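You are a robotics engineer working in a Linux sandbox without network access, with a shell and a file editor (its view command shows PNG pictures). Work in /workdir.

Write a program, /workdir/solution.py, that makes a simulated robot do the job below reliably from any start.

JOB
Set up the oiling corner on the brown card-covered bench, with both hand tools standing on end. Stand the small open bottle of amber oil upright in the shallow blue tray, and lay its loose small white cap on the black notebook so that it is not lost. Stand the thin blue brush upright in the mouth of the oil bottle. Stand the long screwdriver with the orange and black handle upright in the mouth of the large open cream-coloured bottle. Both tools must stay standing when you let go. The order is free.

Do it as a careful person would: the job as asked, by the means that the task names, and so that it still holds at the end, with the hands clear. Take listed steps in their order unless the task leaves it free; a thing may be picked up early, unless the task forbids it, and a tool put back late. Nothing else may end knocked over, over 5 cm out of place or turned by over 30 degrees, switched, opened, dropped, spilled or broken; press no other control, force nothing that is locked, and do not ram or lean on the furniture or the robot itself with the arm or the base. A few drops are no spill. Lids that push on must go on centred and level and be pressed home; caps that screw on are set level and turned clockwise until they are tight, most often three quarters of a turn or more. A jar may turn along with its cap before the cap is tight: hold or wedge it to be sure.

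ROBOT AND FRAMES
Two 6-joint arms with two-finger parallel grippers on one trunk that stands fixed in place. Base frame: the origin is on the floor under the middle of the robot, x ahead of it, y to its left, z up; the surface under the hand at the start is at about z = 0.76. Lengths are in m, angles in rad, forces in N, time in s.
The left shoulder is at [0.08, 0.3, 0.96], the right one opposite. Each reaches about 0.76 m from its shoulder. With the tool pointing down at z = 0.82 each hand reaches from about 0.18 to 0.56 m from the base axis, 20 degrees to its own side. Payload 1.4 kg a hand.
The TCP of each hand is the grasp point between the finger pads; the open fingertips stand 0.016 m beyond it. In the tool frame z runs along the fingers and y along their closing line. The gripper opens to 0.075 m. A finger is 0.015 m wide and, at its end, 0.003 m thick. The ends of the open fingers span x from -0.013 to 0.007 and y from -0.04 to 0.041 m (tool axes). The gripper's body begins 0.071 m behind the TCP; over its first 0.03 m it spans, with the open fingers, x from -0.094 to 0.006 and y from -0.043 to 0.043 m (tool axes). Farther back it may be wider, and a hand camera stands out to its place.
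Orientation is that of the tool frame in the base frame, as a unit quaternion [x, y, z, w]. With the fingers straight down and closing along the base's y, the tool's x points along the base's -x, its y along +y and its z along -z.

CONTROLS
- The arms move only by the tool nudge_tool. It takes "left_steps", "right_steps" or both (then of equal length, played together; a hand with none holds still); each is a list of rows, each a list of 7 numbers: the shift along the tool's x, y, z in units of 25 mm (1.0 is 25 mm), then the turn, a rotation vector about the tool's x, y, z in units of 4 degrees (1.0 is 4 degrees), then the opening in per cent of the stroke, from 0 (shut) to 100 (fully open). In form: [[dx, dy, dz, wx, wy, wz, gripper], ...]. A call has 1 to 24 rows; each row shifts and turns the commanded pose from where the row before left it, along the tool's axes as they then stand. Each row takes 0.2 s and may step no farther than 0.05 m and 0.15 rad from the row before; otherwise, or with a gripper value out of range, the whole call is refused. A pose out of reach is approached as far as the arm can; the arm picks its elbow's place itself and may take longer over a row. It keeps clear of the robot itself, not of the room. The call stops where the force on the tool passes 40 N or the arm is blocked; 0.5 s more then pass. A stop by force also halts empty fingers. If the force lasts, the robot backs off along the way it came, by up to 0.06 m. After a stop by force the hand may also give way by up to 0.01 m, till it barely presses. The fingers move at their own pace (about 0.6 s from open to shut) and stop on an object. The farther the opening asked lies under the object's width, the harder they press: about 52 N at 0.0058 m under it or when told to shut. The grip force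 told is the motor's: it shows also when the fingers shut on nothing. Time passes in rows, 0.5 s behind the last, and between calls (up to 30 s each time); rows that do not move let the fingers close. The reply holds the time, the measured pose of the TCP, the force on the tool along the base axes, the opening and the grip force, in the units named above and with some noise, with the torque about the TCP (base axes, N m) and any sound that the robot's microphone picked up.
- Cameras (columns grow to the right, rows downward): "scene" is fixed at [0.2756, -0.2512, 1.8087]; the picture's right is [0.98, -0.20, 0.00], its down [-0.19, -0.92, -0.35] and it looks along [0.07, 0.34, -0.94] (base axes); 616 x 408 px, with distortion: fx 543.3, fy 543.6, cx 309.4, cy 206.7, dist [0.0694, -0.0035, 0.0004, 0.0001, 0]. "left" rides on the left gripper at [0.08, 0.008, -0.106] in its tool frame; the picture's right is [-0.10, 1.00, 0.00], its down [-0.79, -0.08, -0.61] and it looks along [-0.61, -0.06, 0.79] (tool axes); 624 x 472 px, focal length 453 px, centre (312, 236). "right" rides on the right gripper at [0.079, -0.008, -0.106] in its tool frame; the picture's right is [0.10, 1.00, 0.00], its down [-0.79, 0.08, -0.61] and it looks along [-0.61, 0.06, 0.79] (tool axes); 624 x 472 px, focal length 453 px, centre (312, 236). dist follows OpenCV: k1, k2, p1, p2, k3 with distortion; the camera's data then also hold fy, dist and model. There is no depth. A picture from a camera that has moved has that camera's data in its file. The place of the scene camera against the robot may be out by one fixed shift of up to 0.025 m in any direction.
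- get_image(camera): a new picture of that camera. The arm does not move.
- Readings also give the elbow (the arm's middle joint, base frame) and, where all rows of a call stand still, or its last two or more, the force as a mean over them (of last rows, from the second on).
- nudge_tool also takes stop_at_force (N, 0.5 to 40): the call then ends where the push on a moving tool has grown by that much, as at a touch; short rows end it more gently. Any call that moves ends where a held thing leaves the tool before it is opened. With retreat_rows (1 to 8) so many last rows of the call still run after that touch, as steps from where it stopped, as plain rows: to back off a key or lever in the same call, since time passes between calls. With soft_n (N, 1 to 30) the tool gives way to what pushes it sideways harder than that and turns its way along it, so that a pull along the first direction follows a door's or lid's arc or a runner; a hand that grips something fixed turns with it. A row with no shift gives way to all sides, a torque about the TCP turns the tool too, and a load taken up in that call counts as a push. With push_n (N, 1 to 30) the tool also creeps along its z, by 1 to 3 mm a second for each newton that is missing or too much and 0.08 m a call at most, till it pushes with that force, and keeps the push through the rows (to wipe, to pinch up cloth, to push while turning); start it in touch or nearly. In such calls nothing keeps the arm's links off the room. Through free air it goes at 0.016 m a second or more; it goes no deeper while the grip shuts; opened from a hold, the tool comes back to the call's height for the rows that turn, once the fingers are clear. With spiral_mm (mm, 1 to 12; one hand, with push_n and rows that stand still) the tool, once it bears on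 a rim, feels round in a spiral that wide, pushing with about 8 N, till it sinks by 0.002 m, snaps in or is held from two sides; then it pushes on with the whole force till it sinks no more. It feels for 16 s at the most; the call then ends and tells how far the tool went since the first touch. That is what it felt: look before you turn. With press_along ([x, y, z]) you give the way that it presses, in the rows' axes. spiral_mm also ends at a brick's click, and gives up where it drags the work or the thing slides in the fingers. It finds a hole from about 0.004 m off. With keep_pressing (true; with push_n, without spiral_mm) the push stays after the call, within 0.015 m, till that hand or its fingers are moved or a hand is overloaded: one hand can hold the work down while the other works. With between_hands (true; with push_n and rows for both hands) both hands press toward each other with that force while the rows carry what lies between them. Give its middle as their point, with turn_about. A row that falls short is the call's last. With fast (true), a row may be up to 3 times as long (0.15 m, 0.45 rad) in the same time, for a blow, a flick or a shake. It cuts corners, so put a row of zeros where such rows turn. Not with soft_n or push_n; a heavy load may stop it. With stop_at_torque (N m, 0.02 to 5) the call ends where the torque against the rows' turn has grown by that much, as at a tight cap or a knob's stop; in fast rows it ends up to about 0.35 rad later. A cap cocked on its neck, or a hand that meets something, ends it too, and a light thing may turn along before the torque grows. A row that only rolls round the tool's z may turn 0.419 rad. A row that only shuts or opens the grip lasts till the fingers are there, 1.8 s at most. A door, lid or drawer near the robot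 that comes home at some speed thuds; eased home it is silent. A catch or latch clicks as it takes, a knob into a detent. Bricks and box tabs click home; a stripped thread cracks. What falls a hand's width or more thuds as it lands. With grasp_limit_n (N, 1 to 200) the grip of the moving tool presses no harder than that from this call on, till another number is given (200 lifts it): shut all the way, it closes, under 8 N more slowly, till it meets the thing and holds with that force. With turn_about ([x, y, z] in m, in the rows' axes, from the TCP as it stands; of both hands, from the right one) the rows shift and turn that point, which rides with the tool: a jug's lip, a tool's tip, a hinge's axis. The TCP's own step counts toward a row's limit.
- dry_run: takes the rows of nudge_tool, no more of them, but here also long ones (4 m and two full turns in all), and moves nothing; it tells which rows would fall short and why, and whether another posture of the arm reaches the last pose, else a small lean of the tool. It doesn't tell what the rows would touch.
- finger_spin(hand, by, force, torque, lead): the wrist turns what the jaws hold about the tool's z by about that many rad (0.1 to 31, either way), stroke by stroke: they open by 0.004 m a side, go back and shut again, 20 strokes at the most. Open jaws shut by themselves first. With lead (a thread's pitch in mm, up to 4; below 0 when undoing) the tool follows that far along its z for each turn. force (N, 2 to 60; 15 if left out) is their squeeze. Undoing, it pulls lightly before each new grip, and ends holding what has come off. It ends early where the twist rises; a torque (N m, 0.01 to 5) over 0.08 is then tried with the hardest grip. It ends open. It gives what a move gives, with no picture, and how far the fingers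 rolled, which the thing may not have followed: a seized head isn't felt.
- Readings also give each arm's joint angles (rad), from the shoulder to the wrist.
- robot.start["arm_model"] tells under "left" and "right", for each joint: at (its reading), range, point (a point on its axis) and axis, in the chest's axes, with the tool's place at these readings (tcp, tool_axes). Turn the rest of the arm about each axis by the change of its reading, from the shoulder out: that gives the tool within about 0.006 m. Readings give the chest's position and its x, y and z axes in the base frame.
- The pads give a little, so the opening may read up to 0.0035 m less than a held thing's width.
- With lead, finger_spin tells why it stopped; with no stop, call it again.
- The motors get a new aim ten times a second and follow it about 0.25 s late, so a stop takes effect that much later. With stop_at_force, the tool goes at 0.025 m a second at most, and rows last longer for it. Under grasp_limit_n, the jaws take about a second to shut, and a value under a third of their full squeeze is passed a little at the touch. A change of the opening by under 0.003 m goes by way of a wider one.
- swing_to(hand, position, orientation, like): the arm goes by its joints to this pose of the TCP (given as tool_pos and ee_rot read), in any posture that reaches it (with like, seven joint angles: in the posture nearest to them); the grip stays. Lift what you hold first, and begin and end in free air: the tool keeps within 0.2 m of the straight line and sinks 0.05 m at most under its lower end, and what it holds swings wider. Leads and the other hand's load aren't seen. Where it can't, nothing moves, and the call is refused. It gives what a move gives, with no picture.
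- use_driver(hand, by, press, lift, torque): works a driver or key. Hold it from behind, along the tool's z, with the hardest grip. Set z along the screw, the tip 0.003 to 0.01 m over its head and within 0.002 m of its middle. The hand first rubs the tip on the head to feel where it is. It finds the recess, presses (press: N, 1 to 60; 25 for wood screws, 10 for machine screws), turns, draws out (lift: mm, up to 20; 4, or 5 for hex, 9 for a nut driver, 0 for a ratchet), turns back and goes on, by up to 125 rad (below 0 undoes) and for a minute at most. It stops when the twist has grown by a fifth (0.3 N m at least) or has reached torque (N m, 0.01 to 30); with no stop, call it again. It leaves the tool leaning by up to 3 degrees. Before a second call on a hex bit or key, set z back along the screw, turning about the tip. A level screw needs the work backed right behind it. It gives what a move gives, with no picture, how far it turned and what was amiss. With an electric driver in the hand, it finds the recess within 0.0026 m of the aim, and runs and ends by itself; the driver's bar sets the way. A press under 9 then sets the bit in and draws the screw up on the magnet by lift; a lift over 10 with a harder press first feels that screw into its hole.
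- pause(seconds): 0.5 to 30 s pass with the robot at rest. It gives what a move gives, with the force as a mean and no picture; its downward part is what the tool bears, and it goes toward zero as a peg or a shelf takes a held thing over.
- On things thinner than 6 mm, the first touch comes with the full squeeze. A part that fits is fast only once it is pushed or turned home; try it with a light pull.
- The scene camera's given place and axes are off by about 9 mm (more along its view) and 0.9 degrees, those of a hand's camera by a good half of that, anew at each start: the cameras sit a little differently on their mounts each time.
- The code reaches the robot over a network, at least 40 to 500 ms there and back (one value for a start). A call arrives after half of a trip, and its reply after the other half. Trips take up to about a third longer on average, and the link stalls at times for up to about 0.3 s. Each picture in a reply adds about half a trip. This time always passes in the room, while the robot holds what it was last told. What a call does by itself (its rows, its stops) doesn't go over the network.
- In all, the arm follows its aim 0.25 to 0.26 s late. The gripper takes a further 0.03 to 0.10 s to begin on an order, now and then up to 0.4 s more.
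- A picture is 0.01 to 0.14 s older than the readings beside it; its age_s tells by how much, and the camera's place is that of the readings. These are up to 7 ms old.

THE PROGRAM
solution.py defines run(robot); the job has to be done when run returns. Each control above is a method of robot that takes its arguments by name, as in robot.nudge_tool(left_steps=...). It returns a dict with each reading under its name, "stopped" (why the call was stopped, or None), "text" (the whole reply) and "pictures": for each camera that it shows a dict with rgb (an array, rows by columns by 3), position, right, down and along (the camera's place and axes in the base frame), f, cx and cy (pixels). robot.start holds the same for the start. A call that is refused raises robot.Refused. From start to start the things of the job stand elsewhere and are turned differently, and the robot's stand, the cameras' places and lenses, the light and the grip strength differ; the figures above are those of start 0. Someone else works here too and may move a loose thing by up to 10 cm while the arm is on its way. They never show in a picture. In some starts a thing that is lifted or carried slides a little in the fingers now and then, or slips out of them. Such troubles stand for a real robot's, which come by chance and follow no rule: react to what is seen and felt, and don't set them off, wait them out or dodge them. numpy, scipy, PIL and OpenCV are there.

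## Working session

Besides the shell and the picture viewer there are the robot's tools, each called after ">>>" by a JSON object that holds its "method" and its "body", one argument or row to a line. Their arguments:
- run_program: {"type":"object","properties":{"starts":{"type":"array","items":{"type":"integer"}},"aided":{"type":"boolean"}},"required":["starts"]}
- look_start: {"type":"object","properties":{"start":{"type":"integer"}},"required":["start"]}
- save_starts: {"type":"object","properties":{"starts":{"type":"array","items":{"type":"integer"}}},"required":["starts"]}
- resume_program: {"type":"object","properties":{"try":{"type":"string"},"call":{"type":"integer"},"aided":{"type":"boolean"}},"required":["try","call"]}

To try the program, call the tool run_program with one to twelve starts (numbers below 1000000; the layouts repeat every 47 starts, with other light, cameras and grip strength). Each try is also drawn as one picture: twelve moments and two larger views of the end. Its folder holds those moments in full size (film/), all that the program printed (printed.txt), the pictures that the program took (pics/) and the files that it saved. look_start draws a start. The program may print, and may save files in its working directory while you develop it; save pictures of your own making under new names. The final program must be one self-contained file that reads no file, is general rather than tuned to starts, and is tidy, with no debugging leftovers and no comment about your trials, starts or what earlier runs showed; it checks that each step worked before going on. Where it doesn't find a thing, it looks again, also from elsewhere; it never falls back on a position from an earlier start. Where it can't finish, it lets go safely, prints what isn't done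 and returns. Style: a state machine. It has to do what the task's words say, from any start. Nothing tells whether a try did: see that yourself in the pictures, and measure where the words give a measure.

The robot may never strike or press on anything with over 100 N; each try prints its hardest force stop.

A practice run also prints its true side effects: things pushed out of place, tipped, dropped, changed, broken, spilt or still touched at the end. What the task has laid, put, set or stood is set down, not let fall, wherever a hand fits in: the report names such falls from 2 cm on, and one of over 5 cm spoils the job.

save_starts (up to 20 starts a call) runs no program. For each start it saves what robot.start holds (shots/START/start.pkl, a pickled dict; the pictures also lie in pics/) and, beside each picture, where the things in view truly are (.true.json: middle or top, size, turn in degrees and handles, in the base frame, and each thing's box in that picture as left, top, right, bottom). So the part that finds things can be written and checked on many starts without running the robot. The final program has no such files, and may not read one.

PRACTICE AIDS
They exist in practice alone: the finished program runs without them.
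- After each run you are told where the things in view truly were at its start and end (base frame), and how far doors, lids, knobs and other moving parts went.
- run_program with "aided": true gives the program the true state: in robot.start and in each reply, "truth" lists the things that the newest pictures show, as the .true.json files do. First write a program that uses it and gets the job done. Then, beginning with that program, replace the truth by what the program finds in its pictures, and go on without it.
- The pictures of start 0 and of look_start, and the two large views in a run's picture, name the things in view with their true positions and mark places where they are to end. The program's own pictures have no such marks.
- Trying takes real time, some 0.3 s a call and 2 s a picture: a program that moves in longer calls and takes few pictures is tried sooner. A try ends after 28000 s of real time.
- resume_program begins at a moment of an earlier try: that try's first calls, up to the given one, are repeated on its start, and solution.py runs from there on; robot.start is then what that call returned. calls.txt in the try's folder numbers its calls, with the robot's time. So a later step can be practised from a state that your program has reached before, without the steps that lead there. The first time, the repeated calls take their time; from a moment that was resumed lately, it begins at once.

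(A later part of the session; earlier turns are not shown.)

View /workdir/runs/027_start70/film.png

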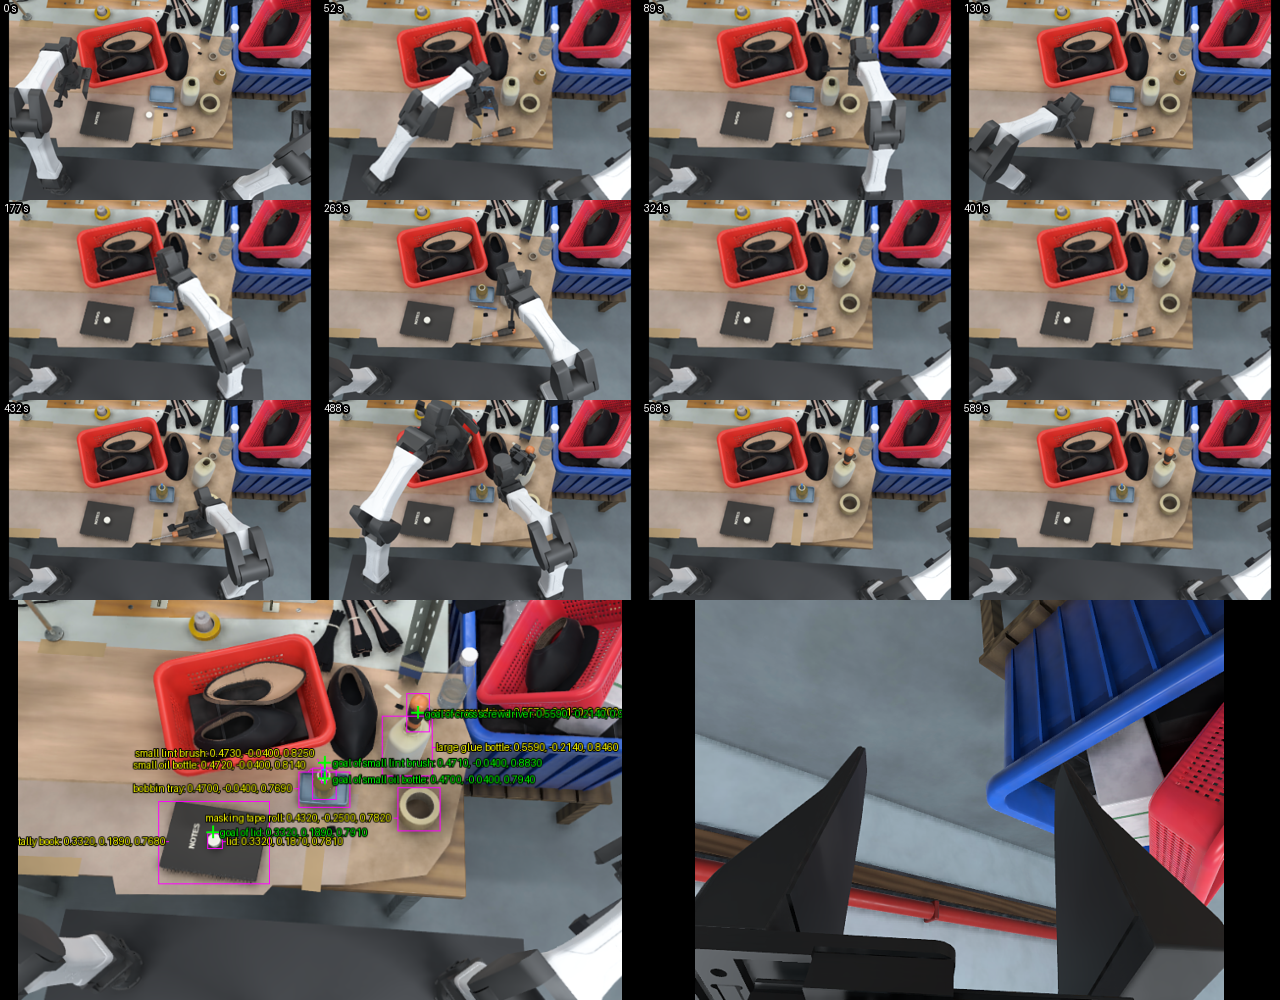

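```bash
cd /workdir; cat src/e_planning.py src/f_motion.py
```

```text
# ---------------------------------------------------------------- planning

AZIMUTHS = np.radians(np.arange(0, 360, 7.5))
FINGER_CORNERS = np.array([[0.0072, 0, 0.016], [-0.004, 0, 0.016], [-0.0296, 0, -0.012]])
APPROACH = 0.06
EASY = 1.1
BRUSH_DROP = 0.006
NOSE_DOWN = spin(1, np.pi / 2)

# Where the fingertips go on each thing (along its axis, and for a tool how far past it), its width there,
# the opening to come with, the squeeze, and how little that hold is liked.
Hold = collections.namedtuple("Hold", "along past width opening squeeze dislike")
HOLDS = {
    "cap": [Hold(0.003, 0, 0.028, 0.056, 20, 0)],
    "oil": [Hold(0.036, 0, 0.052, STROKE, 30, 0), Hold(0.085, 0, 0.022, 0.05, 30, 0.3)],
    "glue": [Hold(0.149, 0, 0.027, 0.06, 50, 0)],
    "brush": [Hold(along, 0.0045, 0.009, 0.034, 200, 0) for along in (BRUSH_END + 0.011, 0.005, 0.03)],
    "screwdriver": [Hold(-0.05, 0.0125, 0.032, 0.058, 200, 0)],
}

# Moving a thing to a goal: the hand takes it with grip number choice of that hold, coming from the side of away.
Move = collections.namedtuple("Move", "merit hand name hold choice away goal end")


def other(hand):
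    return "left" if hand == "right" else "right"


def grips(name, pose, hold):
    """TCP poses that hold a thing, and how little each is liked."""
    if name in TOOLS:
        axis, standing = pose.r[:, 0], pose.r[2, 0] < -0.7
        across = unit(np.cross(np.cross(axis, [1, 0, 0] if standing else -UP), axis))
        rolls = AZIMUTHS[::2] if standing else [0.0] if name == "brush" else [0.0, -0.15, 0.15, -0.3, 0.3]
        roll, slant, sign = (a.ravel()[:, None] for a in np.meshgrid(rolls, np.radians(np.arange(45, 131, 5)), [1, -1]))
        inward = across * np.cos(roll) + np.cross(axis, across) * np.sin(roll)
        z, x = axis * np.cos(slant) + inward * np.sin(slant), sign * (axis * np.sin(slant) - inward * np.cos(slant))
        r, point = np.stack([x, np.cross(z, x), z], -1), pose.p + axis * hold.along
        askew = np.abs(roll[:, 0]) * (not standing)
        dislike, past = 1.5 * askew + 0.25 * np.abs(slant[:, 0] - 1.4), hold.past - 0.35 * hold.opening * askew
    else:
        # The cream bottle's neck is oval and has to be taken across its narrow side.
        azimuths = np.arctan2(pose.r[1, 0], pose.r[0, 0]) + np.array([0, np.pi]) if name == "glue" else AZIMUTHS
        azimuth, tilt = (a.ravel() for a in np.meshgrid(azimuths, np.radians(np.arange(-60, 91, 10))))
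        r, point, inward = spin(2, azimuth) @ spin(1, np.pi - tilt), pose.p + UP * hold.along, -UP[None]
        dislike, past = 0.15 * np.abs(tilt - 0.3), hold.past
    deepest = (Pose(np.zeros(3), r).to_world(FINGER_CORNERS - PINCH) * inward[:, None]).sum(-1).max(-1)
    return Pose(point - r @ PINCH + inward * (past - deepest)[:, None], r), dislike + hold.dislike


def turned_all_round(points, r):
    return Pose(np.repeat(points, len(AZIMUTHS), 0), np.tile(spin(2, AZIMUTHS) @ r, (len(points), 1, 1)))


class Goal:
    """Where a thing may be let go: poses relative to its support, and from how high it is lowered there."""

    def __init__(self, support, poses, drop, dislike=0.0, on_end=False):
        self.support, self.poses, self.drop, self.dislike, self.on_end = support, poses, drop, dislike, on_end

    def placed(self, world):
        return self.poses if self.support is None else world[self.support] @ self.poses


def goal_in(support, spots, height, r, drop):
    poses = turned_all_round(np.c_[spots, np.full(len(spots), height)], r)
    return Goal(support, poses, drop, 8 * norm(poses.p[:, :2]), r is NOSE_DOWN)


GOALS = {
    "cap": goal_in("notebook", [(0, 0), (0.03, 0), (-0.03, 0), (0, 0.05), (0, -0.05)], NOTEBOOK_TOP, np.eye(3), 0.035),
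    "oil": goal_in("tray", [(0, 0), (0.015, 0), (-0.015, 0)], TRAY_FLOOR, np.eye(3), 0.035),
    "brush": goal_in("oil", [(0, 0)], 0.004 + BRUSH_DROP + BRUSH_TIP, NOSE_DOWN, OIL_MOUTH + 0.008),
    "screwdriver": goal_in("glue", [(0, 0)], GLUE_MOUTH - 0.002, NOSE_DOWN, DRIVER_TIP + 0.02),
}
# A screwdriver that leans in its bottle is only raised off the rim and turned upright about its collar.
RESEAT = goal_in("glue", [(0, 0)], GLUE_MOUTH - 0.002, NOSE_DOWN, 0.011)


class Planner:
    """Finds grips, places, viewpoints and routes for one hand, in the world as it is known now."""

    def __init__(self, world, hand, reserved=NO_BALLS):
        self.world, self.hand, self.reserved = world, hand, reserved
        self.random = np.random.default_rng(len(world.cards) + int(1e4 * norm(world.q[hand])))

    def obstacles(self, without=()):
        return self.world.obstacles(without, [other(self.hand)], self.reserved, margin=self.world.margins[self.hand])

    def gap(self, q, balls, obstacles, close=False):
        """The arm's least distance from anything. In close work the fingers need less, and may touch the bench."""
        middles, radii = self.world.arm_balls(self.hand, q, balls)
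        heights = middles[..., 2] - BENCH
        heights[..., :TIP_BALLS * close] = 1
        gaps = np.minimum(obstacles.distance(middles), heights) - radii
        gaps[..., :ALL_FINGER_BALLS * close] *= 2.5
        return gaps.min(-1)

    def ease(self, tcps, ways, opening, obstacles):
        """How freely the hand moves from each TCP pose along its way: up to 1, below 0 if it can't."""
        ease, ways = np.ones(len(tcps.p)), np.broadcast_to(ways, tcps.p.shape)
        for share in np.linspace(0, 1, 2 + int(norm(ways).max(initial=0) / 0.035)):
            k = np.flatnonzero(ease > 0)
            q = self.world.joints_for(self.hand, tcps[k].shifted(share * ways[k]))
            ease[k] = np.minimum(ease[k], (joint_room(q) - 0.03) / 0.15)
            k, q = k[ease[k] > 0], q[ease[k] > 0]
            ease[k] = np.minimum(ease[k], (self.gap(q, hand_balls(opening), obstacles, True) - 0.003) / 0.015)
        return ease

    def awkwardness(self, tcps):
        """How little TCP poses are liked for being far out, or for being like one in which a step has failed."""
        far = np.maximum(norm((tcps.p - arm_foot(self.hand))[:, :2]) - 0.45, 0)
        unlike = [norm(tcps.p - tcp.p) / 0.15 + norm((tcps.r - tcp.r).reshape(-1, 9)) / 0.8
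                  for hand, tcp in self.world.mishaps if hand == self.hand]
        return far + 0.3 * sum(np.exp(-distance ** 2) for distance in unlike)

    def way_out(self, tcps, opening, obstacles, upward):
        """The easier of the ways between each TCP pose and free air: its ease, and the way."""
        ways = APPROACH * np.array([unit(UP * share - tcps.r[..., 2] * (1 - share)) for share in upward])
        eases = np.array([self.ease(tcps, way, opening, obstacles) - 0.02 * k for k, way in enumerate(ways)])
        return eases.max(0), ways[eases.argmax(0), np.arange(len(tcps.p))]

    def ease_of_placing(self, name, hold, tcps, goal):
        obstacles = self.obstacles([name])
        ease = self.ease(tcps, UP * goal.drop, hold.width, obstacles)
        k = np.flatnonzero(ease > 0)
        ease[k] = np.minimum(ease[k], self.way_back(name, hold, tcps[k], goal)[0])
        return ease

    def way_back(self, name, hold, tcps, goal):
        upward = (0, 0.3) if name == "screwdriver" and goal.on_end else (0, 0.5, 1)
        return self.way_out(tcps, hold.opening, self.obstacles([name]), upward)

    def moves(self, name, goal):
        """The ways to take a thing such that it can be let go at the goal."""
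        pose, found = self.world[name], []
        for hold in HOLDS[name][:1] if goal.on_end else HOLDS[name]:
            tcps, dislike = grips(name, pose, hold)
            dislike = dislike + self.awkwardness(tcps)
            ease, aways = self.way_out(tcps, hold.opening, self.obstacles(), (0, 0.5, 1))
            ease = np.minimum(ease, self.ease(tcps, self.lift(name, goal), hold.width, self.obstacles([name])))
            for k in np.argsort(dislike - ease)[:60]:
                if ease[k] > 0:
                    merits = self.merits(name, hold, tcps[k].inverse() @ pose, goal, tcps[k], ease[k]) - dislike[k]
                    if merits.max() > -np.inf:
                        found.append(Move(merits.max(), self.hand, name, hold, k, aways[k], goal, merits.argmax()))
        return found

    def grip_pose(self, move):
        return grips(move.name, self.world[move.name], move.hold)[0][move.choice]

    def route_to_take(self, move):
        q = self.world.joints_for(self.hand, self.grip_pose(move).shifted(move.away))
        return self.free_route(q, hand_balls(move.hold.opening))

    def has_routes(self, move):
        pose = self.world[move.name]
        grip, lifted = self.grip_pose(move).inverse() @ pose, pose.shifted(self.lift(move.name, move.goal))
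        return self.route_to_take(move) is not None and self.carrying_route(move, grip, lifted) is not None

    def merits(self, name, hold, grip, goal, origin, limit=1.0):
        """How good each pose of the goal is for a hand with this grip that comes from the origin."""
        tcps = goal.placed(self.world) @ grip.inverse()
        ease = self.ease_of_placing(name, hold, tcps, goal)
        travel = norm(self.world.joints_for(self.hand, tcps) - self.world.joints_for(self.hand, origin))
        merits = 1.5 * np.minimum(ease, limit) + 0.25 * (ease + limit) - (0.6 if goal is RESEAT else 0.06) * travel
        return np.where(ease > 0, merits - goal.dislike - self.awkwardness(tcps), -np.inf)

    def lift(self, name, goal):
        """How a thing is raised before it is carried off: straight up, or along its axis out of a bottle."""
        if name in TOOLS and self.world.free(name):
            return -goal.drop * self.world[name].r[:, 0]
        return UP * (0.04 if name in TOOLS else 0.025)

    def route(self, start, end, balls, obstacles, joints=lambda way: way, scale=0.35, low=0.0):
        """Joint angles along a clear way between two points of some space, bent through two more; or None."""
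        def joints_along(vias, count):
            corners = np.concatenate([np.broadcast_to(start, vias[..., :1, :].shape), vias,
                                      np.broadcast_to(end, vias[..., :1, :].shape)], -2)
            at = np.linspace(0, 3, 3 * count + 1)
            return joints(np.array([np.interp(at, range(4), row) for row in np.eye(4)]).T @ corners)

        def least(q):
            """The gap that is needed, which is less only close to an end that is tight itself."""
            return np.minimum((end_gaps - 0.003 + 0.05 * norm(q[..., None, :] - ends)).min(-1), 0.014)

        def cost(vias):
            q = joints_along(vias, 9)
            steps, gaps = norm(np.diff(q, axis=-2)), self.gap(q, balls, obstacles)
            faults = 40 * ramp(gaps, 0.03, -0.17) + 400 * np.maximum(least(q) - gaps, 0) + 30 * np.maximum(0.1 - joint_room(q), 0)
            faults += low * (forward(self.hand, q)[0].p[..., 2] - BENCH)
            return (steps * (1 + faults[..., 1:] + faults[..., :-1]) + 3 * steps ** 2).sum(-1)

        ends = joints(np.array([start, end]))
        end_gaps = self.gap(ends, balls, obstacles)
        straight = start + (end - start) * np.array([[1 / 3], [2 / 3]])
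        for boldness in (0.0, 1.0, 2.0, 1.0):
            best, spread = straight[None], np.full(straight.shape, boldness) * scale
            for _ in range(9 if boldness else 0):
                tried = np.vstack([best, best.mean(0) + spread * self.random.standard_normal((90,) + straight.shape)])
                best = tried[np.argsort(cost(tried))[:10]]
                spread = 0.8 * best.std(0) + 0.25 * spread
            q = joints_along(best[0], 30)
            gaps = self.gap(q, balls, obstacles)
            roomy = boldness or gaps.min() > min(gaps[0], gaps[-1], 0.03) - 0.001 and np.median(gaps) > 0.025
            if (roomy and (gaps - least(q)).min() > -0.002 and joint_room(q).min() > min(joint_room(ends).min(), 0.04) - 0.01
                    and norm(np.diff(q, axis=0)).max() < 0.2):
                return q
        return None

    def free_route(self, end, balls):
        return self.route(self.world.q[self.hand], end, balls, self.obstacles())

    def carrying_route(self, move, grip, start):
        """A low route for a held thing from a pose to above the move's end; a bottle stays upright."""
        balls = np.vstack([hand_balls(move.hold.width), self.world.load_balls(move.name, grip)])
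        obstacles, end = self.obstacles([move.name]), move.goal.placed(self.world)[move.end].shifted(UP * move.goal.drop)
        if move.goal is RESEAT:
            poses = (start.moved(share * start.step_to(end)) for share in np.linspace(0, 1, 10))
            way = np.array([self.world.joints_for(self.hand, pose @ grip.inverse()) for pose in poses])
            gaps = self.gap(way, hand_balls(move.hold.width), obstacles, True)
            return way if min(joint_room(way).min(), gaps.min()) > 0 else None
        if move.name not in ("oil", "glue"):
            ends = (self.world.joints_for(self.hand, pose @ grip.inverse()) for pose in (start, end))
            return self.route(*ends, balls, obstacles, low=2.0)

        def joints(way):
            return self.world.joints_for(self.hand, Pose(way[..., :3], spin(2, way[..., 3]) @ start.r) @ grip.inverse())

        return self.route(np.r_[start.p, 0], np.r_[end.p, start.step_to(end)[5]], balls, obstacles, joints,
                          np.array([0.05, 0.05, 0.04, 0.3]), low=6.0)

    def viewpoints(self, points, elevations, earlier=(), without=()):
        """Joint angles from which the hand's camera sees the points, best first, unlike the earlier (q, way) views."""
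        count, middle, uniform = 36000, points.mean(0), self.random.uniform
        nearest = 0.14 + 3 * self.world.margins[self.hand]
        azimuth, distance = uniform(0, 2 * np.pi, count), nearest + (0.55 - nearest) * uniform(0, 1, count) ** 1.4
        elevation = uniform(elevations[0] - 0.15, elevations[1] + 0.15, count)
        r = spin(2, azimuth) @ spin(1, np.pi / 2 + elevation)
        aside = spin(2, uniform(0, 2 * np.pi, count)) @ spin(1, uniform(-0.1, 0.1, count)) @ spin(0, uniform(-0.28, 0, count))
        cameras = Pose(middle - r[..., 2] * distance[:, None], r @ aside)
        q = self.world.joints_for(self.hand, cameras @ self.world[self.hand + " mount"].inverse())
        local = cameras.to_local(points)
        u, v = np.abs(local[..., 0] / local[..., 2]), local[..., 1] / local[..., 2]
        in_sight = (v > -0.45) & ((u < 0.58) & (v < -0.18) | (u < 0.17) & (v < 0.33))
        k = np.flatnonzero((joint_room(q) > 0.08) & in_sight.all(-1))[:1800]
        gaps = self.gap(q[k], hand_balls(STROKE), self.obstacles())
        k, gaps = k[gaps > 0.03], gaps[gaps > 0.03]
        hidden = self.world.obstacles(without, [other(self.hand)], walls=()).hide(cameras.p[k], points).mean(-1)
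        merit = 5 * np.minimum(gaps, 0.06) - 4 * hidden - 3 * distance[k] - 0.1 * norm(q[k] - self.world.q[self.hand])
        merit += 3 * np.minimum(joint_room(q[k]), 0.2) - 5 * np.abs(elevation[k] - np.clip(elevation[k], *elevations))
        if earlier:
            merit += np.min([1.5 * np.minimum(norm(r[k, :, 2] - way), 0.9) + 0.3 * np.minimum(norm(q[k] - old), 2)
                             for old, way in earlier], 0)
        return [(merit[i], self.hand, q[k[i]], r[k[i], :, 2]) for i in np.argsort(-merit)[:4]]


def best_move(world, name, goal, least=-np.inf):
    """The best move of a thing by either hand for which there are routes, or None."""
    moves = sorted((move for hand in SIDE for move in Planner(world, hand).moves(name, goal)), key=lambda m: -m.merit)
    tried = [move for move in moves[:3] + moves[3:24:4] if move.merit > least]
    return next((move for move in tried if Planner(world, move.hand).has_routes(move)), None)


def free_spots(world, name, points, attitudes, room):
    """Those poses on the bench, of these points and attitudes, at which a thing has so much room around it."""
    poses = Pose(np.repeat(points, len(attitudes), 0), np.tile(attitudes, (len(points), 1, 1)))
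    poses.p[:, 2] = BENCH + KINDS[name].rest
    balls = KINDS[name].balls
    gaps = (world.obstacles([name]).distance(poses.to_world(balls[:, :3])) - balls[:, 3]).min(-1)
    return poses[gaps > room]


def spare_places(world, name, bench):
    """Poses in which a thing can be put aside within the convex outline that is known to be bench, nearest first."""
    x, y = np.meshgrid(np.arange(0.2, 0.75, 0.03), np.arange(-0.4, 0.4, 0.03))
    poses = free_spots(world, name, np.c_[x.ravel(), y.ravel(), 0 * x.ravel()], spin(2, AZIMUTHS[::3]), 0.015)
    ends = poses.to_world(KINDS[name].balls[[0, -1], :3])[..., :2]
    poses = poses[np.array([min(cv2.pointPolygonTest(bench, tuple(end), True) for end in pair) > 0 for pair in ends], bool)]
    return poses[np.argsort(norm(poses.p - world[name].p))[:600]]


def preparing_move(world, name, least, bench, glue_home):
    """A move after which a thing's own move has more than that merit: the tool is laid another way, or the cream
    bottle, unless a tool stands in it, is shifted by so little that it is still in its place."""
    options, best = [], None
    if name in TOOLS and not world.free(name):
        poses = spare_places(world, name, bench)
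        options += [(name, poses[k]) for k in np.random.default_rng(0).permutation(min(len(poses.p), 150))[:24]]
    if name != "cap" and glue_home is not None and not world.free("screwdriver"):
        shifts = 0.037 * spin(2, AZIMUTHS[::4])[..., 0]
        poses = free_spots(world, "glue", glue_home.p + shifts, glue_home.r[None], 0.006)
        options += [("glue", poses[k]) for k in range(len(poses.p))]
    for helper, pose in options:
        then = best_move(world.imagine(helper, pose), name, GOALS[name], least)
        first = then and best_move(world, helper, Goal(None, pose[None], 0.025), least)
        if first:
            best, least = first, min(first.merit, then.merit)
            if least > EASY + 0.3:
                break
    return best

# ------------------------------------------------------------------ motion

LAG = np.radians([0.15, 0.45, 0.35, 0.25, 0.3, 0.2])


class Trouble(Exception):
    """A step did not work."""


class Arms:
    """Moves the arms along joint paths, allowing for their friction, and checks that they get there."""

    def __init__(self, robot, world):
        self.robot, self.world, self.readings = robot, world, robot.start
        self.aim = dict(world.q)
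        self.heading = {hand: np.zeros(6) for hand in SIDE}
        self.opening = {hand: STROKE for hand in SIDE}

    def nudge(self, hand, steps, **options):
        rows = np.c_[steps, np.full(len(steps), 100 * self.opening[hand] / STROKE)]
        try:
            reply = self.robot.nudge_tool(**{hand + "_steps": rows.tolist()}, **options)
        except self.robot.Refused as refusal:
            raise Trouble(f"a move was refused: {refusal}") from None
        self.readings = reply
        self.world.follow(reply)
        if reply["stopped"]:
            self.aim[hand], self.heading[hand] = self.world.q[hand], np.zeros(6)
            raise Trouble(f"the {hand} arm stopped: {reply['stopped']}")

    def rest(self, hand):
        """Let the arm and its fingers come to rest."""
        self.nudge(hand, np.zeros((4, 6)))

    def relax(self, hand):
        """Command the arm to where it is, so that it presses on nothing and its aim is known again."""
        try:
            reply = self.robot.swing_to(hand=hand, position=list(self.readings[hand + "_tool_pos"]),
                                        orientation=list(self.readings[hand + "_ee_rot"]),
                                        like=list(self.readings[hand + "_joint angles"]))
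        except self.robot.Refused:
            return
        self.aim[hand], self.heading[hand] = self.world.q[hand], np.zeros(6)
        self.world.follow(reply)

    def grip(self, hand, opening, squeeze=200):
        if opening != self.opening[hand]:
            self.opening[hand] = opening
            self.nudge(hand, np.zeros((1 if opening else 4, 6)), grasp_limit_n=squeeze)

    def travel(self, hand, path, pace=None):
        """Follow a path of joint readings, at so many metres a row."""
        holding = hand in self.world.held
        pace = pace or (0.018 if holding else 0.035)
        path = np.vstack([self.world.q[hand], path])
        tcp, joint_steps = forward(hand, path)[0], np.abs(np.diff(path, axis=0))
        turns = Rotation.from_matrix((tcp[:-1].inverse() @ tcp[1:]).r).magnitude()
        rows = np.max([norm(np.diff(tcp.p, axis=0)), 0.3 * turns, 0.3 * joint_steps.max(1)], 0) / pace
        rows = np.r_[0, np.cumsum(rows + 1e-9)]
        speed = np.r_[0.4, np.ones(int(rows[-1])), 0.4] if rows[-1] > 1 else np.ones(1)
        points = np.array([np.interp(rows[-1] * np.cumsum(speed) / speed.sum(), rows, joint) for joint in path.T]).T
        offset, before = self.aim[hand] - path[0] - LAG * self.heading[hand], path[0]
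        far_and_empty = rows[-1] * pace > 0.12 and not holding
        for part in np.array_split(points, -(-len(points) // (8 if holding else 24))):
            aims, width = [self.aim[hand]], self.world.width[hand]
            for point in part:
                offset = offset * (0.6 if far_and_empty else 1)
                self.heading[hand] = np.where(np.abs(point - before) > 0.0007, np.sign(point - before), self.heading[hand])
                aims.append(point + offset + LAG * self.heading[hand])
                before = point
            tcp, self.aim[hand] = forward(hand, np.array(aims))[0], aims[-1]
            steps = tcp[:-1].inverse() @ tcp[1:]
            self.nudge(hand, np.c_[steps.p / 0.025, Rotation.from_matrix(steps.r).as_rotvec() / np.radians(4)])
            if holding and (abs(self.world.width[hand] - width) > 0.006 or self.readings[hand + "_gripper_force"] < 5):
                raise Trouble(f"the {hand} hand's load has slipped")
            miss = forward(hand, self.world.q[hand])[0].step_to(forward(hand, before)[0])
            astray = norm(miss[:3]) > 0.025 or norm(miss[3:]) > 0.12
            if astray or far_and_empty and (norm(miss[:3]) > 0.012 or norm(miss[3:]) > 0.04):
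                self.relax(hand)
                offset = 0 * offset
            if astray:
                raise Trouble(f"the {hand} arm did not get where it was sent")

    def glide(self, hand, tcp, pace=0.012):
        """Move the TCP straight to a pose."""
        now = self.world.tcp(hand)
        step = now.step_to(tcp)
        path = np.array([self.world.joints_for(hand, now.moved(step * share)) for share in np.linspace(0.1, 1, 10)])
        if joint_room(path).min() < min(joint_room(self.world.q[hand]), 0) - 0.03:
            raise Trouble(f"the {hand} hand can't go there")
        self.travel(hand, path, pace)

    def miss(self, hand, tcp):
        step = self.world.tcp(hand).step_to(tcp)
        return max(norm(step[:3]), 0.1 * norm(step[3:]))

    def strain(self, hand):
        """How far the commanded TCP lies from the measured one."""
        return norm(forward(hand, self.aim[hand])[0].p - forward(hand, self.world.q[hand])[0].p)

    def settle(self, hand, tcp, tolerance, tries=6):
        """Glide to a pose and correct what is left, but without pushing against something in the way."""
        for k in range(tries):
            if self.miss(hand, tcp) < tolerance or k and self.strain(hand) > 0.022:
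                break
            self.glide(hand, tcp)
        return self.miss(hand, tcp)
```

```bash
cd /workdir; grep -n -m1 "FIND oil" runs/027_start5/dev.txt; sed -n '/FIND oil/,$p' runs/027_start5/dev.txt | cut -c1-200 | head -110
```

```text
44:FIND oil c63 t130 cpu30  
FIND oil c63 t130 cpu30  
PLAN oil c63 t130 cpu30  
REACH oil c63 t130 cpu36 left glue m0.48 w27 tilt80 
   L21 c67 s tra+0.99/0.5 not+0.95/0.5 glu+0.94/1.0 oil+0.81/0.9 scr+0.90/1.0 bru+0.93/1.0
   L22 c68 l glu-0.60/0.3
      settle 3.0: 3.5 1.1 strain 5.3 err [ 1.  -0.2  0.2]
      settle 3.0: 35.7 1.1 strain 6.8 err [ 1.  -0.2 -0.3]
   L23 c71 l glu-0.38/0.3
      settle 1.7: 15.2 2.0 1.1 strain 3.7 err [ 0.8 -0.4 -0.8]
      settle 2.0: 8.4 2.3 1.2 strain 6.9 err [0.5 0.1 1.1]
GRASP oil c75 t154 cpu38  
      settle 4.0: 25.0 22.9 4.3 strain 21.5 err [-0.6  1.3 -4. ]
   L24 c79 l 
CARRY oil c79 t159 cpu38 width 0.0265 
   L25 c82 l 
ALIGN oil c82 t162 cpu38 width 0.0265 
   L26 c83 s tra+0.63/0.3 not+0.94/0.5 oil+0.78/0.9 scr+0.89/1.0 bru+0.93/1.0
      settle 1.5: 9.1 1.9 0.5 strain 12.3 err [-0.2  0.3 -0.3]
LOWER oil c85 t166 cpu39  
      settle 2.0: 7.7 6.3 6.7 2.4 strain 10.6 err [ 1.4  0.5 -2. ]
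      settle 2.0: 6.2 6.2 3.4 3.4 strain 14.6 err [ 1.1  1.5 -2.9]
      settle 1.5: 6.4 5.2 1.6 strain 2.6 err [0.9 0.3 1.3]
LET_GO oil c93 t172 cpu39 width 0.0265 
CHOOSE oil c95 t176 cpu39  
   L27 c98 s tra+0.99/1.0 not+0.99/1.0 glu+0.98/1.0 oil+0.80/0.9 cap+0.95/1.0 scr+0.90/1.0 bru+0.93/1.0
FIND oil c98 t183 cpu40  
PLAN oil c98 t183 cpu40  
REACH oil c98 t183 cpu41 right oil m1.43 w22 tilt50 
   L28 c101 s tra+0.99/1.0 not+0.99/1.0 glu+0.90/1.0 oil+0.75/0.8 cap+0.94/1.0 scr+0.91/1.0 bru+0.93/1.0
   L29 c102 r oil+0.65/0.4
      settle 3.0: 6.0 1.6 strain 3.0 err [-0.8  0.8 -1.2]
      settle 3.0: 35.4 2.6 strain 2.8 err [-2.4 -0.3 -0.8]
   L30 c105 r oil+0.60/0.5
      settle 1.7: 16.6 3.1 0.4 strain 3.5 err [-0.1 -0.4  0.1]
      settle 2.0: 9.3 1.7 strain 4.5 err [ 0.6 -1.4  0.6]
GRASP oil c108 t197 cpu42  
      settle 4.0: 25.0 16.1 3.9 strain 17.1 err [ 3.3 -0.6  2. ]
   L31 c112 r 
CARRY oil c112 t202 cpu42 width 0.0211 
      TEXT ["right joints allow a turn about the tool's z of: [2.443, -1.745]", 'stopped in row 7 (right hand): the held thing left the tool; the commanded pose is now the measured one']
carry: the right arm stopped: stopped in row 7 (right hand): the held thing left the tool; the commanded pose is now the measured one
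RECOVER oil c113 t205 cpu42  
RESCUE oil c113 t205 cpu42  
SET_DOWN oil c114 t207 cpu42  
RECOVER oil c114 t207 cpu42  
CHOOSE oil c116 t210 cpu42  
   L32 c118 s tra+0.99/1.0 not+0.99/1.0 glu+0.97/1.0 cap+0.95/1.0 scr+0.90/1.0 bru+0.93/1.0
FIND oil c118 t214 cpu43  
   L33 c119 s tra+0.99/1.0 not+0.99/1.0 glu+0.97/1.0 cap+0.95/1.0 scr+0.90/1.0 bru+0.93/1.0
   L34 c122 l tra+0.99/0.4 glu+0.69/0.3 bru+0.99/1.0
   L35 c124 l tra+0.98/0.5 glu+0.86/0.8
   L36 c126 l not~0.56/0.4 cap+0.88/1.0 scr+0.67/0.7
   L37 c128 l tra+0.97/1.0
   L38 c131 r 
   L39 c133 r bru+1.00/0.8
find: the oil bottle is nowhere to be seen
RECOVER oil c133 t244 cpu48  
CHOOSE oil c133 t244 cpu48  
   L40 c137 s tra+0.99/1.0 not+0.99/1.0 glu+0.98/1.0 cap+0.95/1.0 scr+0.90/1.0 bru+0.93/1.0
FIND oil c137 t254 cpu48  
   L41 c138 s tra+0.98/1.0 not+0.99/1.0 glu+0.98/1.0 cap+0.95/1.0 scr+0.90/1.0 bru+0.93/1.0
   L42 c140 r tra+1.00/0.5 scr+0.94/0.5
   L43 c142 r tra+0.92/0.9 glu+0.89/0.6
   L44 c144 r not+0.76/0.3 cap+0.59/1.0
   L45 c146 r tra+0.98/0.8 not+0.82/0.4 cap+0.79/1.0 scr-0.56/0.3
   L46 c148 r tra+0.74/0.3
   L47 c150 r not+0.68/0.3 scr+0.76/1.0 bru+0.99/1.0
find: the oil bottle is nowhere to be seen
RECOVER oil c150 t280 cpu54  
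SURVEY oil c151 t286 cpu54  
   L48 c152 s tra+0.98/1.0 not+0.99/1.0 glu+0.97/1.0 cap+0.95/1.0 scr+0.90/1.0 bru+0.93/1.0
   L49 c153 s tra+0.99/1.0 not+0.98/1.0 glu+0.97/1.0 cap+0.95/1.0 scr+0.90/1.0 bru+0.93/1.0
   L50 c154 s tra+0.99/1.0 not+0.98/1.0 glu+0.98/1.0 cap+0.95/1.0 scr+0.91/1.0 bru+0.93/1.0
   L51 c156 r tra+0.94/1.0 glu+0.91/0.4 scr+0.82/0.6
   L52 c159 l tra+0.85/0.5 glu+0.85/1.0 bru+0.98/0.8
   L53 c161 l not+0.68/0.3 cap+0.58/1.0 scr+0.69/0.5
   L54 c163 l tra+1.00/0.6
   L55 c165 l glu+0.85/0.6
   L56 c167 r bru+0.98/1.0
   L57 c172 l tra+0.98/1.0 glu~0.56/0.2
   L58 c174 l tra+0.97/0.4 glu+0.86/0.8 scr+0.63/0.3 bru+0.95/0.7
   L59 c176 l scr+0.99/0.5 bru+0.99/1.0
   L60 c179 l tra+0.99/1.0 not-0.54/0.2 scr+0.86/1.0 bru+0.99/1.0
   L61 c182 r tra+1.00/0.8
   L62 c184 r tra~0.59/0.2 glu+0.74/0.9 bru+0.99/0.9
   L63 c186 r scr+0.93/0.5 bru+0.99/1.0
   L64 c188 r tra+1.00/0.6 scr+0.98/1.0 bru+1.00/0.9
CHOOSE oil c188 t377 cpu70  
   L65 c190 s tra+0.99/1.0 not+0.98/1.0 glu+0.97/1.0 cap+0.95/1.0 scr+0.90/1.0 bru+0.93/1.0
FIND oil c190 t382 cpu71  
   L66 c191 s tra+0.99/1.0 not+0.98/1.0 glu+0.98/1.0 cap+0.95/1.0 scr+0.90/1.0 bru+0.93/1.0
   L67 c193 r tra+0.99/0.8 not+0.62/0.2 cap-0.50/0.4 scr~0.55/0.3
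   L68 c195 r tra+0.70/0.3 not-0.43/0.2 glu+0.84/0.5 oil!0.57/0.0 scr+0.87/0.4 bru+0.99/0.8
PLAN oil c195 t393 cpu73  
REACH oil c196 t399 cpu76 right oil m1.74 w52 tilt40 
   L69 c198 s tra+0.99/1.0 not+0.99/1.0 glu+0.92/1.0 oil+0.41/0.3 cap+0.94/1.0 scr+0.91/1.0 bru+0.92/1.0
   L70 c199 r oil-0.36/0.6
      settle 3.0: 3.5 2.9 strain 7.3 err [-0.2  0.7 -2.8]
      settle 3.0: 33.8 3.8 0.9 strain 3.2 err [ 0.9 -0.   0.2]
   L71 c203 r oil-0.33/0.6
reach: the oil bottle seems to have been moved
RECOVER oil c203 t410 cpu77  
CHOOSE oil c204 t412 cpu77  
   L72 c206 s tra+0.99/1.0 not+0.98/1.0 glu+0.98/1.0 oil-0.30/1.0 cap+0.95/1.0 scr+0.90/1.0 bru+0.93/1.0
FIND oil c206 t415 cpu77  
   L73 c208 r oil-0.31/1.0
   L74 c210 r oil+0.54/1.0
PLAN oil c210 t426 cpu78  
REACH oil c211 t431 cpu81 right oil m1.54 w52 tilt50 
   L75 c213 s tra+0.99/1.0 not+0.98/1.0 glu+0.97/1.0 oil-0.29/1.0 cap+0.94/1.0 scr+0.90/1.0 bru+0.92/1.0
```

View /workdir/runs/027_start5/film.png

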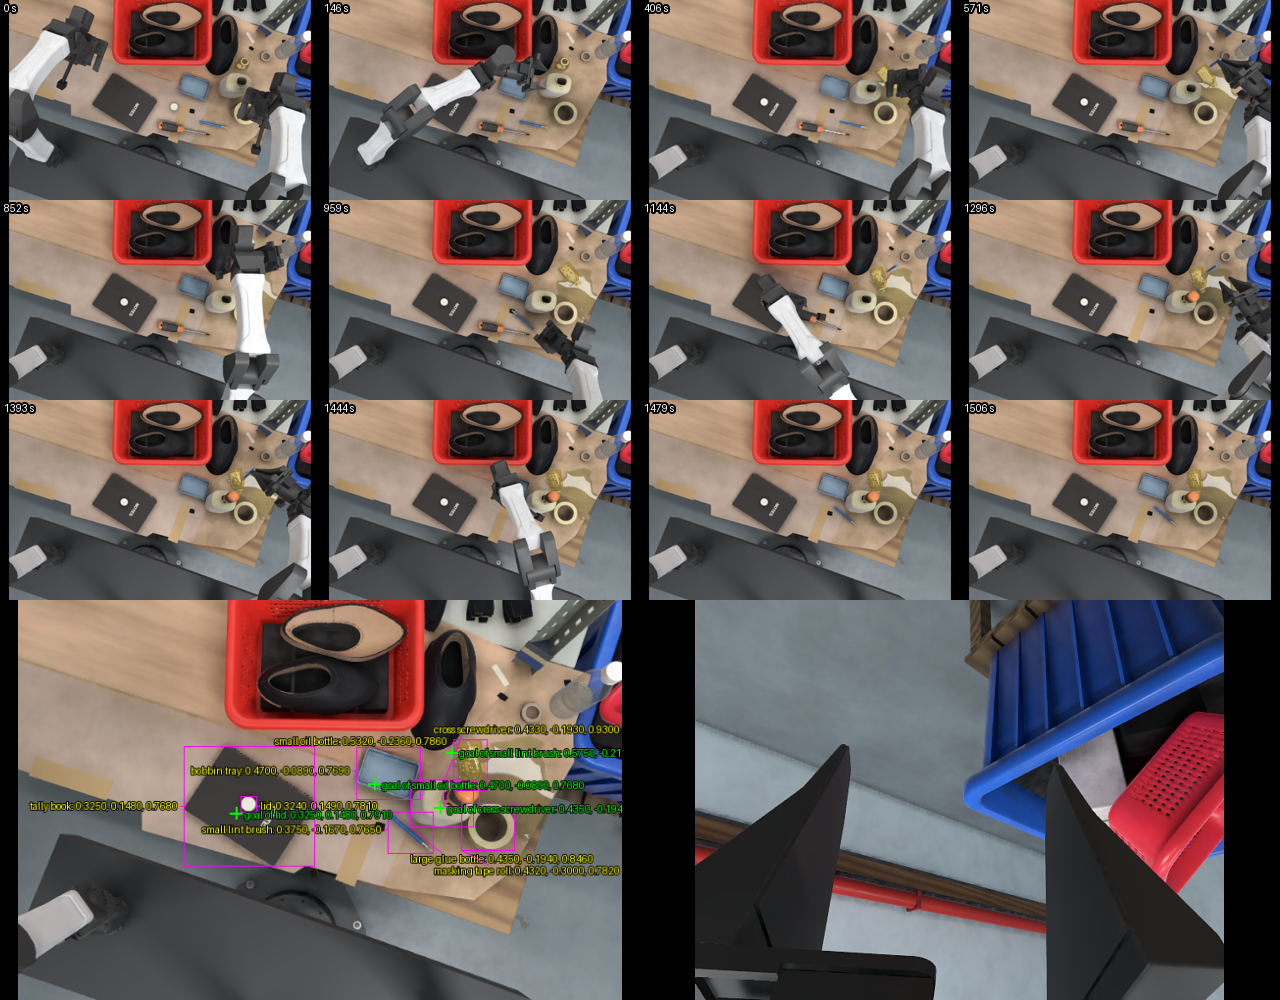

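```bash
cd /workdir; cat tools/tail.py tools/lg.py tools/t_slip.py; ls tools
```

```text
# ---- development only
import pickle,time as _time,traceback
_out=open('dev.txt','w'); _print=print
def print(*a,**k):
    _print(*a,file=_out,flush=True)
    if not(a[0].startswith(' ') or a[0].split()[0].isupper()): _print(*a)
_LOG=[]; _T0=_time.process_time(); _truth={}
def _snap(W):
    d={k:copy.deepcopy(v) for k,v in W.__dict__.items() if k not in('state','held','mounts','kinds','last_view','mishaps')}
    d['state']={k:((v.p,v.r) if isinstance(v,Pose) else v) for k,v in W.state.items()}; d['mounts']={k:(v.p,v.r) for k,v in W.mounts.items()}
    d['held']={h:(n,g.p,g.r) for h,(n,g) in W.held.items()}; d['kinds']={n:(k is KINDS[n]) for n,k in W.kinds.items()}; return d
class _Robot:
    def __init__(s,r): s.r=r; s.start=r.start; s.Refused=r.Refused; s.n=0; s.t=0
    def nudge_tool(s,**k):
        s.n+=1; a=s.r.nudge_tool(**k); s.t=a['time']; s.last=a; _LOG.append(('reply',s.n,k,{x:y for x,y in a.items() if x not in('pictures','truth')}))
        if a['stopped'] or 'sound' in a['text'].lower() or 'short' in a['text'].lower(): print('      TEXT',[l for l in a['text'].split('\n') if not l.startswith(('left_','right_','chest','time'))])
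        return a
    def swing_to(s,**k):
        s.n+=1; print('      RELAX',k['hand']); return s.r.swing_to(**k)
    def get_image(s,**k):
        s.n+=1; a=s.r.get_image(**k); s.truth=a.get('truth'); s.pic=a['pictures'][k['camera']]; return a
def _look(self,camera,missing=()):
    before=_snap(self.world); seen=_look0(self,camera,missing); W=self.world; r=self.robot
    p={k:v for k,v in r.pic.items() if k!='rgb'}; p['jpg']=None
    i=sum(e[0]=='look' for e in _LOG); c=W.last_view.camera
    _LOG.append(('look',r.n,camera,list(missing),p,before,_snap(W),r.truth,seen.measured,(c.p,c.r)))
    print('   L%d c%d %s'%(i,r.n,camera[0]),' '.join('%s%s%.2f/%.1f'%(n[:3],'!' if m else '+' if n in seen.measured else '~' if n in seen.there else '-',sc,sh) for n,(sc,sh,m) in W.report.items() if m or sh>.2 and n in JOB_THINGS)); return seen
_look0=Job.look; Job.look=_look
def _wrap(n):
    f=getattr(Job,n)
    def g(self):
        m=self.move; print('%s %s c%d t%.0f cpu%.0f'%(n.upper(),self.name,self.robot.n,self.robot.t,_time.process_time()-_T0),('%s %s m%.2f w%d tilt%d'%(m.hand,m.name,m.merit,m.hold.width*1e3,np.degrees(np.arccos(-Planner(self.world,m.hand).grip_pose(m).r[2,2])))) if n=='reach' else ('width %.4f'%self.world.width[m.hand] if n in('carry','align','let_go') else ''),('lean %.1f'%np.degrees(self.lean('screwdriver'))) if n=='choose' and self.world.free('screwdriver') else '')
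        _LOG.append(('state',self.robot.n,n,self.name,_snap(self.world))); return f(self)
    g.__name__=n; setattr(Job,n,g)
for _n in 'survey choose find plan reach grasp carry align lower seat let_go recover rescue set_down'.split(): _wrap(_n)
def _settle(self,hand,tcp,tol,tries=6):
    self.tr=[self.miss(hand,tcp)]; m=_settle0(self,hand,tcp,tol,tries); print('      settle %.1f:'%(tol*1e3),' '.join('%.1f'%(x*1e3) for x in self.tr),'strain %.1f'%(self.strain(hand)*1e3),'err',(self.world.tcp(hand).step_to(tcp)[:3]*-1e3).round(1)); return m
def _glide(self,hand,tcp,pace=0.012):
    _glide0(self,hand,tcp,pace); self.tr=getattr(self,'tr',[])+[self.miss(hand,tcp)]
def _travel(self,hand,path,pace=None):
    q0,a0,h0=self.world.q[hand],self.aim[hand],self.heading[hand]
    try: _travel0(self,hand,path,pace)
    finally: _LOG.append(('move',self.robot.n,hand,q0,a0,h0,path[-1],self.aim[hand],self.heading[hand],self.world.q[hand],self.robot.last[hand+'_ft_force'],self.world.width[hand]))
_settle0,_glide0,_travel0=Arms.settle,Arms.glide,Arms.travel; Arms.settle,Arms.glide,Arms.travel=_settle,_glide,_travel
def run(robot):
    r=_Robot(robot)
    try: Job(r).run(); _print('end t%.0f calls %d cpu %.0f'%(r.t,r.n,_time.process_time()-_T0))
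    except Exception: traceback.print_exc(file=__import__('sys').stdout)
    finally: pickle.dump(_LOG,open('log.pkl','wb'))
exec(open('/workdir/tools/dev.py').read())
class Run:
    def __init__(s,d):
        s.d='/workdir/runs/'+d if glob.glob('/workdir/runs/'+d) else sorted(glob.glob('/workdir/runs/'+d+'*'))[-1]; s.log=pickle.load(open(s.d+'/log.pkl','rb')); s.L=[e for e in s.log if e[0]=='look']; s.M=[e for e in s.log if e[0]=='move']; s.S=[e for e in s.log if e[0]=='state']
        s.pics=sorted(f for f in glob.glob(s.d+'/pics/*.png') if not f.split('/')[-1].startswith('000'))
    def pic(s,i): return dict(s.L[i][4],rgb=cv2.imread(s.pics[i])[...,::-1])
    def world(s,i,after=False): return restore(s.L[i][6 if after else 5])
    def truth(s,i): return {NAMES[t['name']]:t for t in s.L[i][7] or [] if t['name'] in NAMES and 'size' in t and not(t['name']=='lid' and t['centre'][2]>.94)}
    def redo(s,i):
        W=s.world(i); seen=W.observe(s.L[i][2],s.pic(i),s.L[i][3]).measured; return W,seen
    def view(s,i):
        W=s.world(i,True); v=View(s.pic(i),Pose(*s.L[i][9])); v.judge_tones(W.cards.get(s.L[i][2])); return W,v
    def show(s,i,z=1): W,v=s.view(i); return label(overlay(v,{n:W[n] for n in W.kinds},z),'L%d'%i)
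    def crop(s,i,n,size=260,span=None,lines=True): W,v=s.view(i); return label(crop(v,{n:W[n] for n in W.kinds},n,size,span,lines=lines),'L%d'%i)
def restore(d):
    W=World.__new__(World); W.__dict__.update(copy.deepcopy(d)); W.__dict__.setdefault("mishaps",[]); W.__dict__.setdefault("margins",dict(left=0,right=0)); W.__dict__.setdefault("taken_from",[np.array([.52,-.12,BENCH])]); W.state={k:Pose(*v) if isinstance(v,tuple) else v for k,v in d['state'].items()}; W.mounts={k:Pose(*v) for k,v in d['mounts'].items()}
    W.held={h:(n,Pose(p,r)) for h,(n,p,r) in d['held'].items()}; W.kinds={n:KINDS[n] if k else BRUSH_END_ONLY for n,k in d['kinds'].items()}; return W
def rep(W,seen): return ' '.join('%s%s%.2f/%.1f'%(n[:3],'!' if m else '+' if n in seen else '-',sc,sh) for n,(sc,sh,m) in W.report.items() if sh>.2)
def save(ims,name,cols=5): cv2.imwrite(f'/workdir/viz/{name}.png',grid(ims,cols))
exec(open('/workdir/tools/lg.py').read())
tot=collections.Counter()
for d in sorted(x.split('/')[-1] for a in sys.argv[1:] for x in glob.glob('/workdir/runs/'+a+('' if 'start' in a else '*')) if glob.glob(x+'/log.pkl')):
    R=Run(d); prev={}; st=None
    for e in R.log:
        if e[0]=='state': st=e
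        if e[0]!='reply': continue
        h='left' if 'left_steps' in e[2] else 'right'; rows=e[2][h+'_steps']; a=e[3]
        if rows[-1][6]>0: prev.pop(h,None); continue
        w,f,z=a[h+'_width'],a[h+'_gripper_force'],a[h+'_tool_pos'][2]
        if h not in prev: prev[h]=(w,f,z,a['time'],st[3]); tot[st[3]]+=1; continue
        w0,f0,z0,t0,n=prev[h]
        if abs(w-w0)>.002 or f<.6*f0 or a['stopped']:
            print(d[:3],d[9:],'c%d'%e[1],st[2],n,'rows',len(rows),'w %.1f->%.1f f %.0f->%.0f dz %.0f t+%.1f'%(w0*1e3,w*1e3,f0,f,(z-z0)*1e3,a['time']-t0),(a['stopped'] or '')[:18],[l[:60] for l in a['text'].split('\n') if 'sound' in l.lower() or 'heard' in l.lower()])
            prev[h]=(w,max(f,f0),z0,t0,n)
print(tot)
build.sh
calib0.py
dev.py
e2.py
e3.py
e4.py
e5.py
e6.py
e7.py
ed.py
edge.py
exp_tail.py
expbase.py
expcol.py
feas.py
fing.py
fitmodel.py
g1.py
ident.py
kin.py
layouts.py
lg.py
m1.py
m2.py
m3.py
m4.py
mont.py
ov.py
t_absent.py
t_block.py
t_cmp.py
t_cost.py
t_dirs.py
t_ekf.py
t_ekf2.py
t_est.py
t_fing.py
t_fing2.py
t_fing3.py
t_first.py
t_fr.py
t_gone.py
t_grip.py
t_held.py
t_lean.py
t_lean2.py
t_moves.py
t_oil.py
t_plan.py
t_plan2.py
t_planv.py
t_plate.py
t_replay.py
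t_scene.py
t_scores.py
t_slip.py
t_truth.py
t_why.py
tail.py
trk.py
vk.py
```

```bash
cd /workdir/tools; export OMP_NUM_THREADS=1 OPENBLAS_NUM_THREADS=1; python t_slip.py 017 018 021 022 023 024 025 026 027 2>&1 | cut -c1-220
```

```text
017 14 c105 carry oil rows 22 w 21.1->0.0 f 30->10 dz 102 t+6.5 stopped in row 7 ( []
018 10 c191 lower brush rows 1 w 7.5->7.5 f 52->52 dz -0 t+11.3 stopped in row 1 ( []
018 13 c88 carry oil rows 16 w 50.5->25.5 f 31->0 dz 57 t+4.5 stopped in row 6 ( []
018 13 c220 grasp screwdriver rows 6 w 32.5->28.4 f 53->53 dz 37 t+2.1  []
018 5 c222 carry screwdriver rows 23 w 32.8->0.0 f 51->39 dz 60 t+7.5 stopped in row 13  []
018 5 c234 grasp screwdriver rows 5 w 32.8->0.0 f 50->40 dz 38 t+2.7 stopped in row 5 ( []
021 5 c83 carry oil rows 21 w 21.8->0.0 f 30->13 dz 79 t+5.4 stopped in row 12  []
026 54 c104 carry oil rows 19 w 21.2->0.0 f 26->3 dz 105 t+5.5 stopped in row 8 ( []
026 54 c250 carry screwdriver rows 19 w 32.8->0.0 f 54->42 dz 92 t+7.0 stopped in row 9 ( []
026 54 c263 grasp screwdriver rows 5 w 32.8->0.0 f 54->39 dz 37 t+1.9  []
026 70 c66 grasp oil rows 1 w 50.1->50.4 f 26->0 dz 29 t+2.8  []
026 70 c68 carry oil rows 14 w 50.4->21.2 f 26->26 dz 163 t+7.9  []
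027 14 c193 carry screwdriver rows 7 w 32.6->0.0 f 52->40 dz 161 t+8.9 stopped in row 7 ( []
027 5 c113 carry oil rows 7 w 21.1->9.7 f 26->0 dz 144 t+5.8 stopped in row 7 ( []
027 5 c114 rescue oil rows 4 w 9.7->0.0 f 26->35 dz 144 t+7.3  []
027 5 c594 carry screwdriver rows 8 w 32.8->0.0 f 51->38 dz 72 t+5.7  []
027 5 c595 rescue screwdriver rows 4 w 0.0->0.0 f 51->40 dz 72 t+6.7 stopped in row 2 ( []
027 54 c75 carry oil rows 7 w 21.2->0.0 f 26->5 dz 106 t+7.1 stopped in row 7 ( []
027 54 c76 rescue oil rows 4 w 0.0->0.0 f 26->5 dz 106 t+8.8  []
027 54 c95 carry oil rows 7 w 21.2->0.0 f 29->11 dz 110 t+6.9 stopped in row 7 ( []
027 54 c96 rescue oil rows 4 w 0.0->0.0 f 29->11 dz 110 t+8.6  []
Counter({'screwdriver': 188, 'oil': 92, 'brush': 92, 'cap': 67})
```

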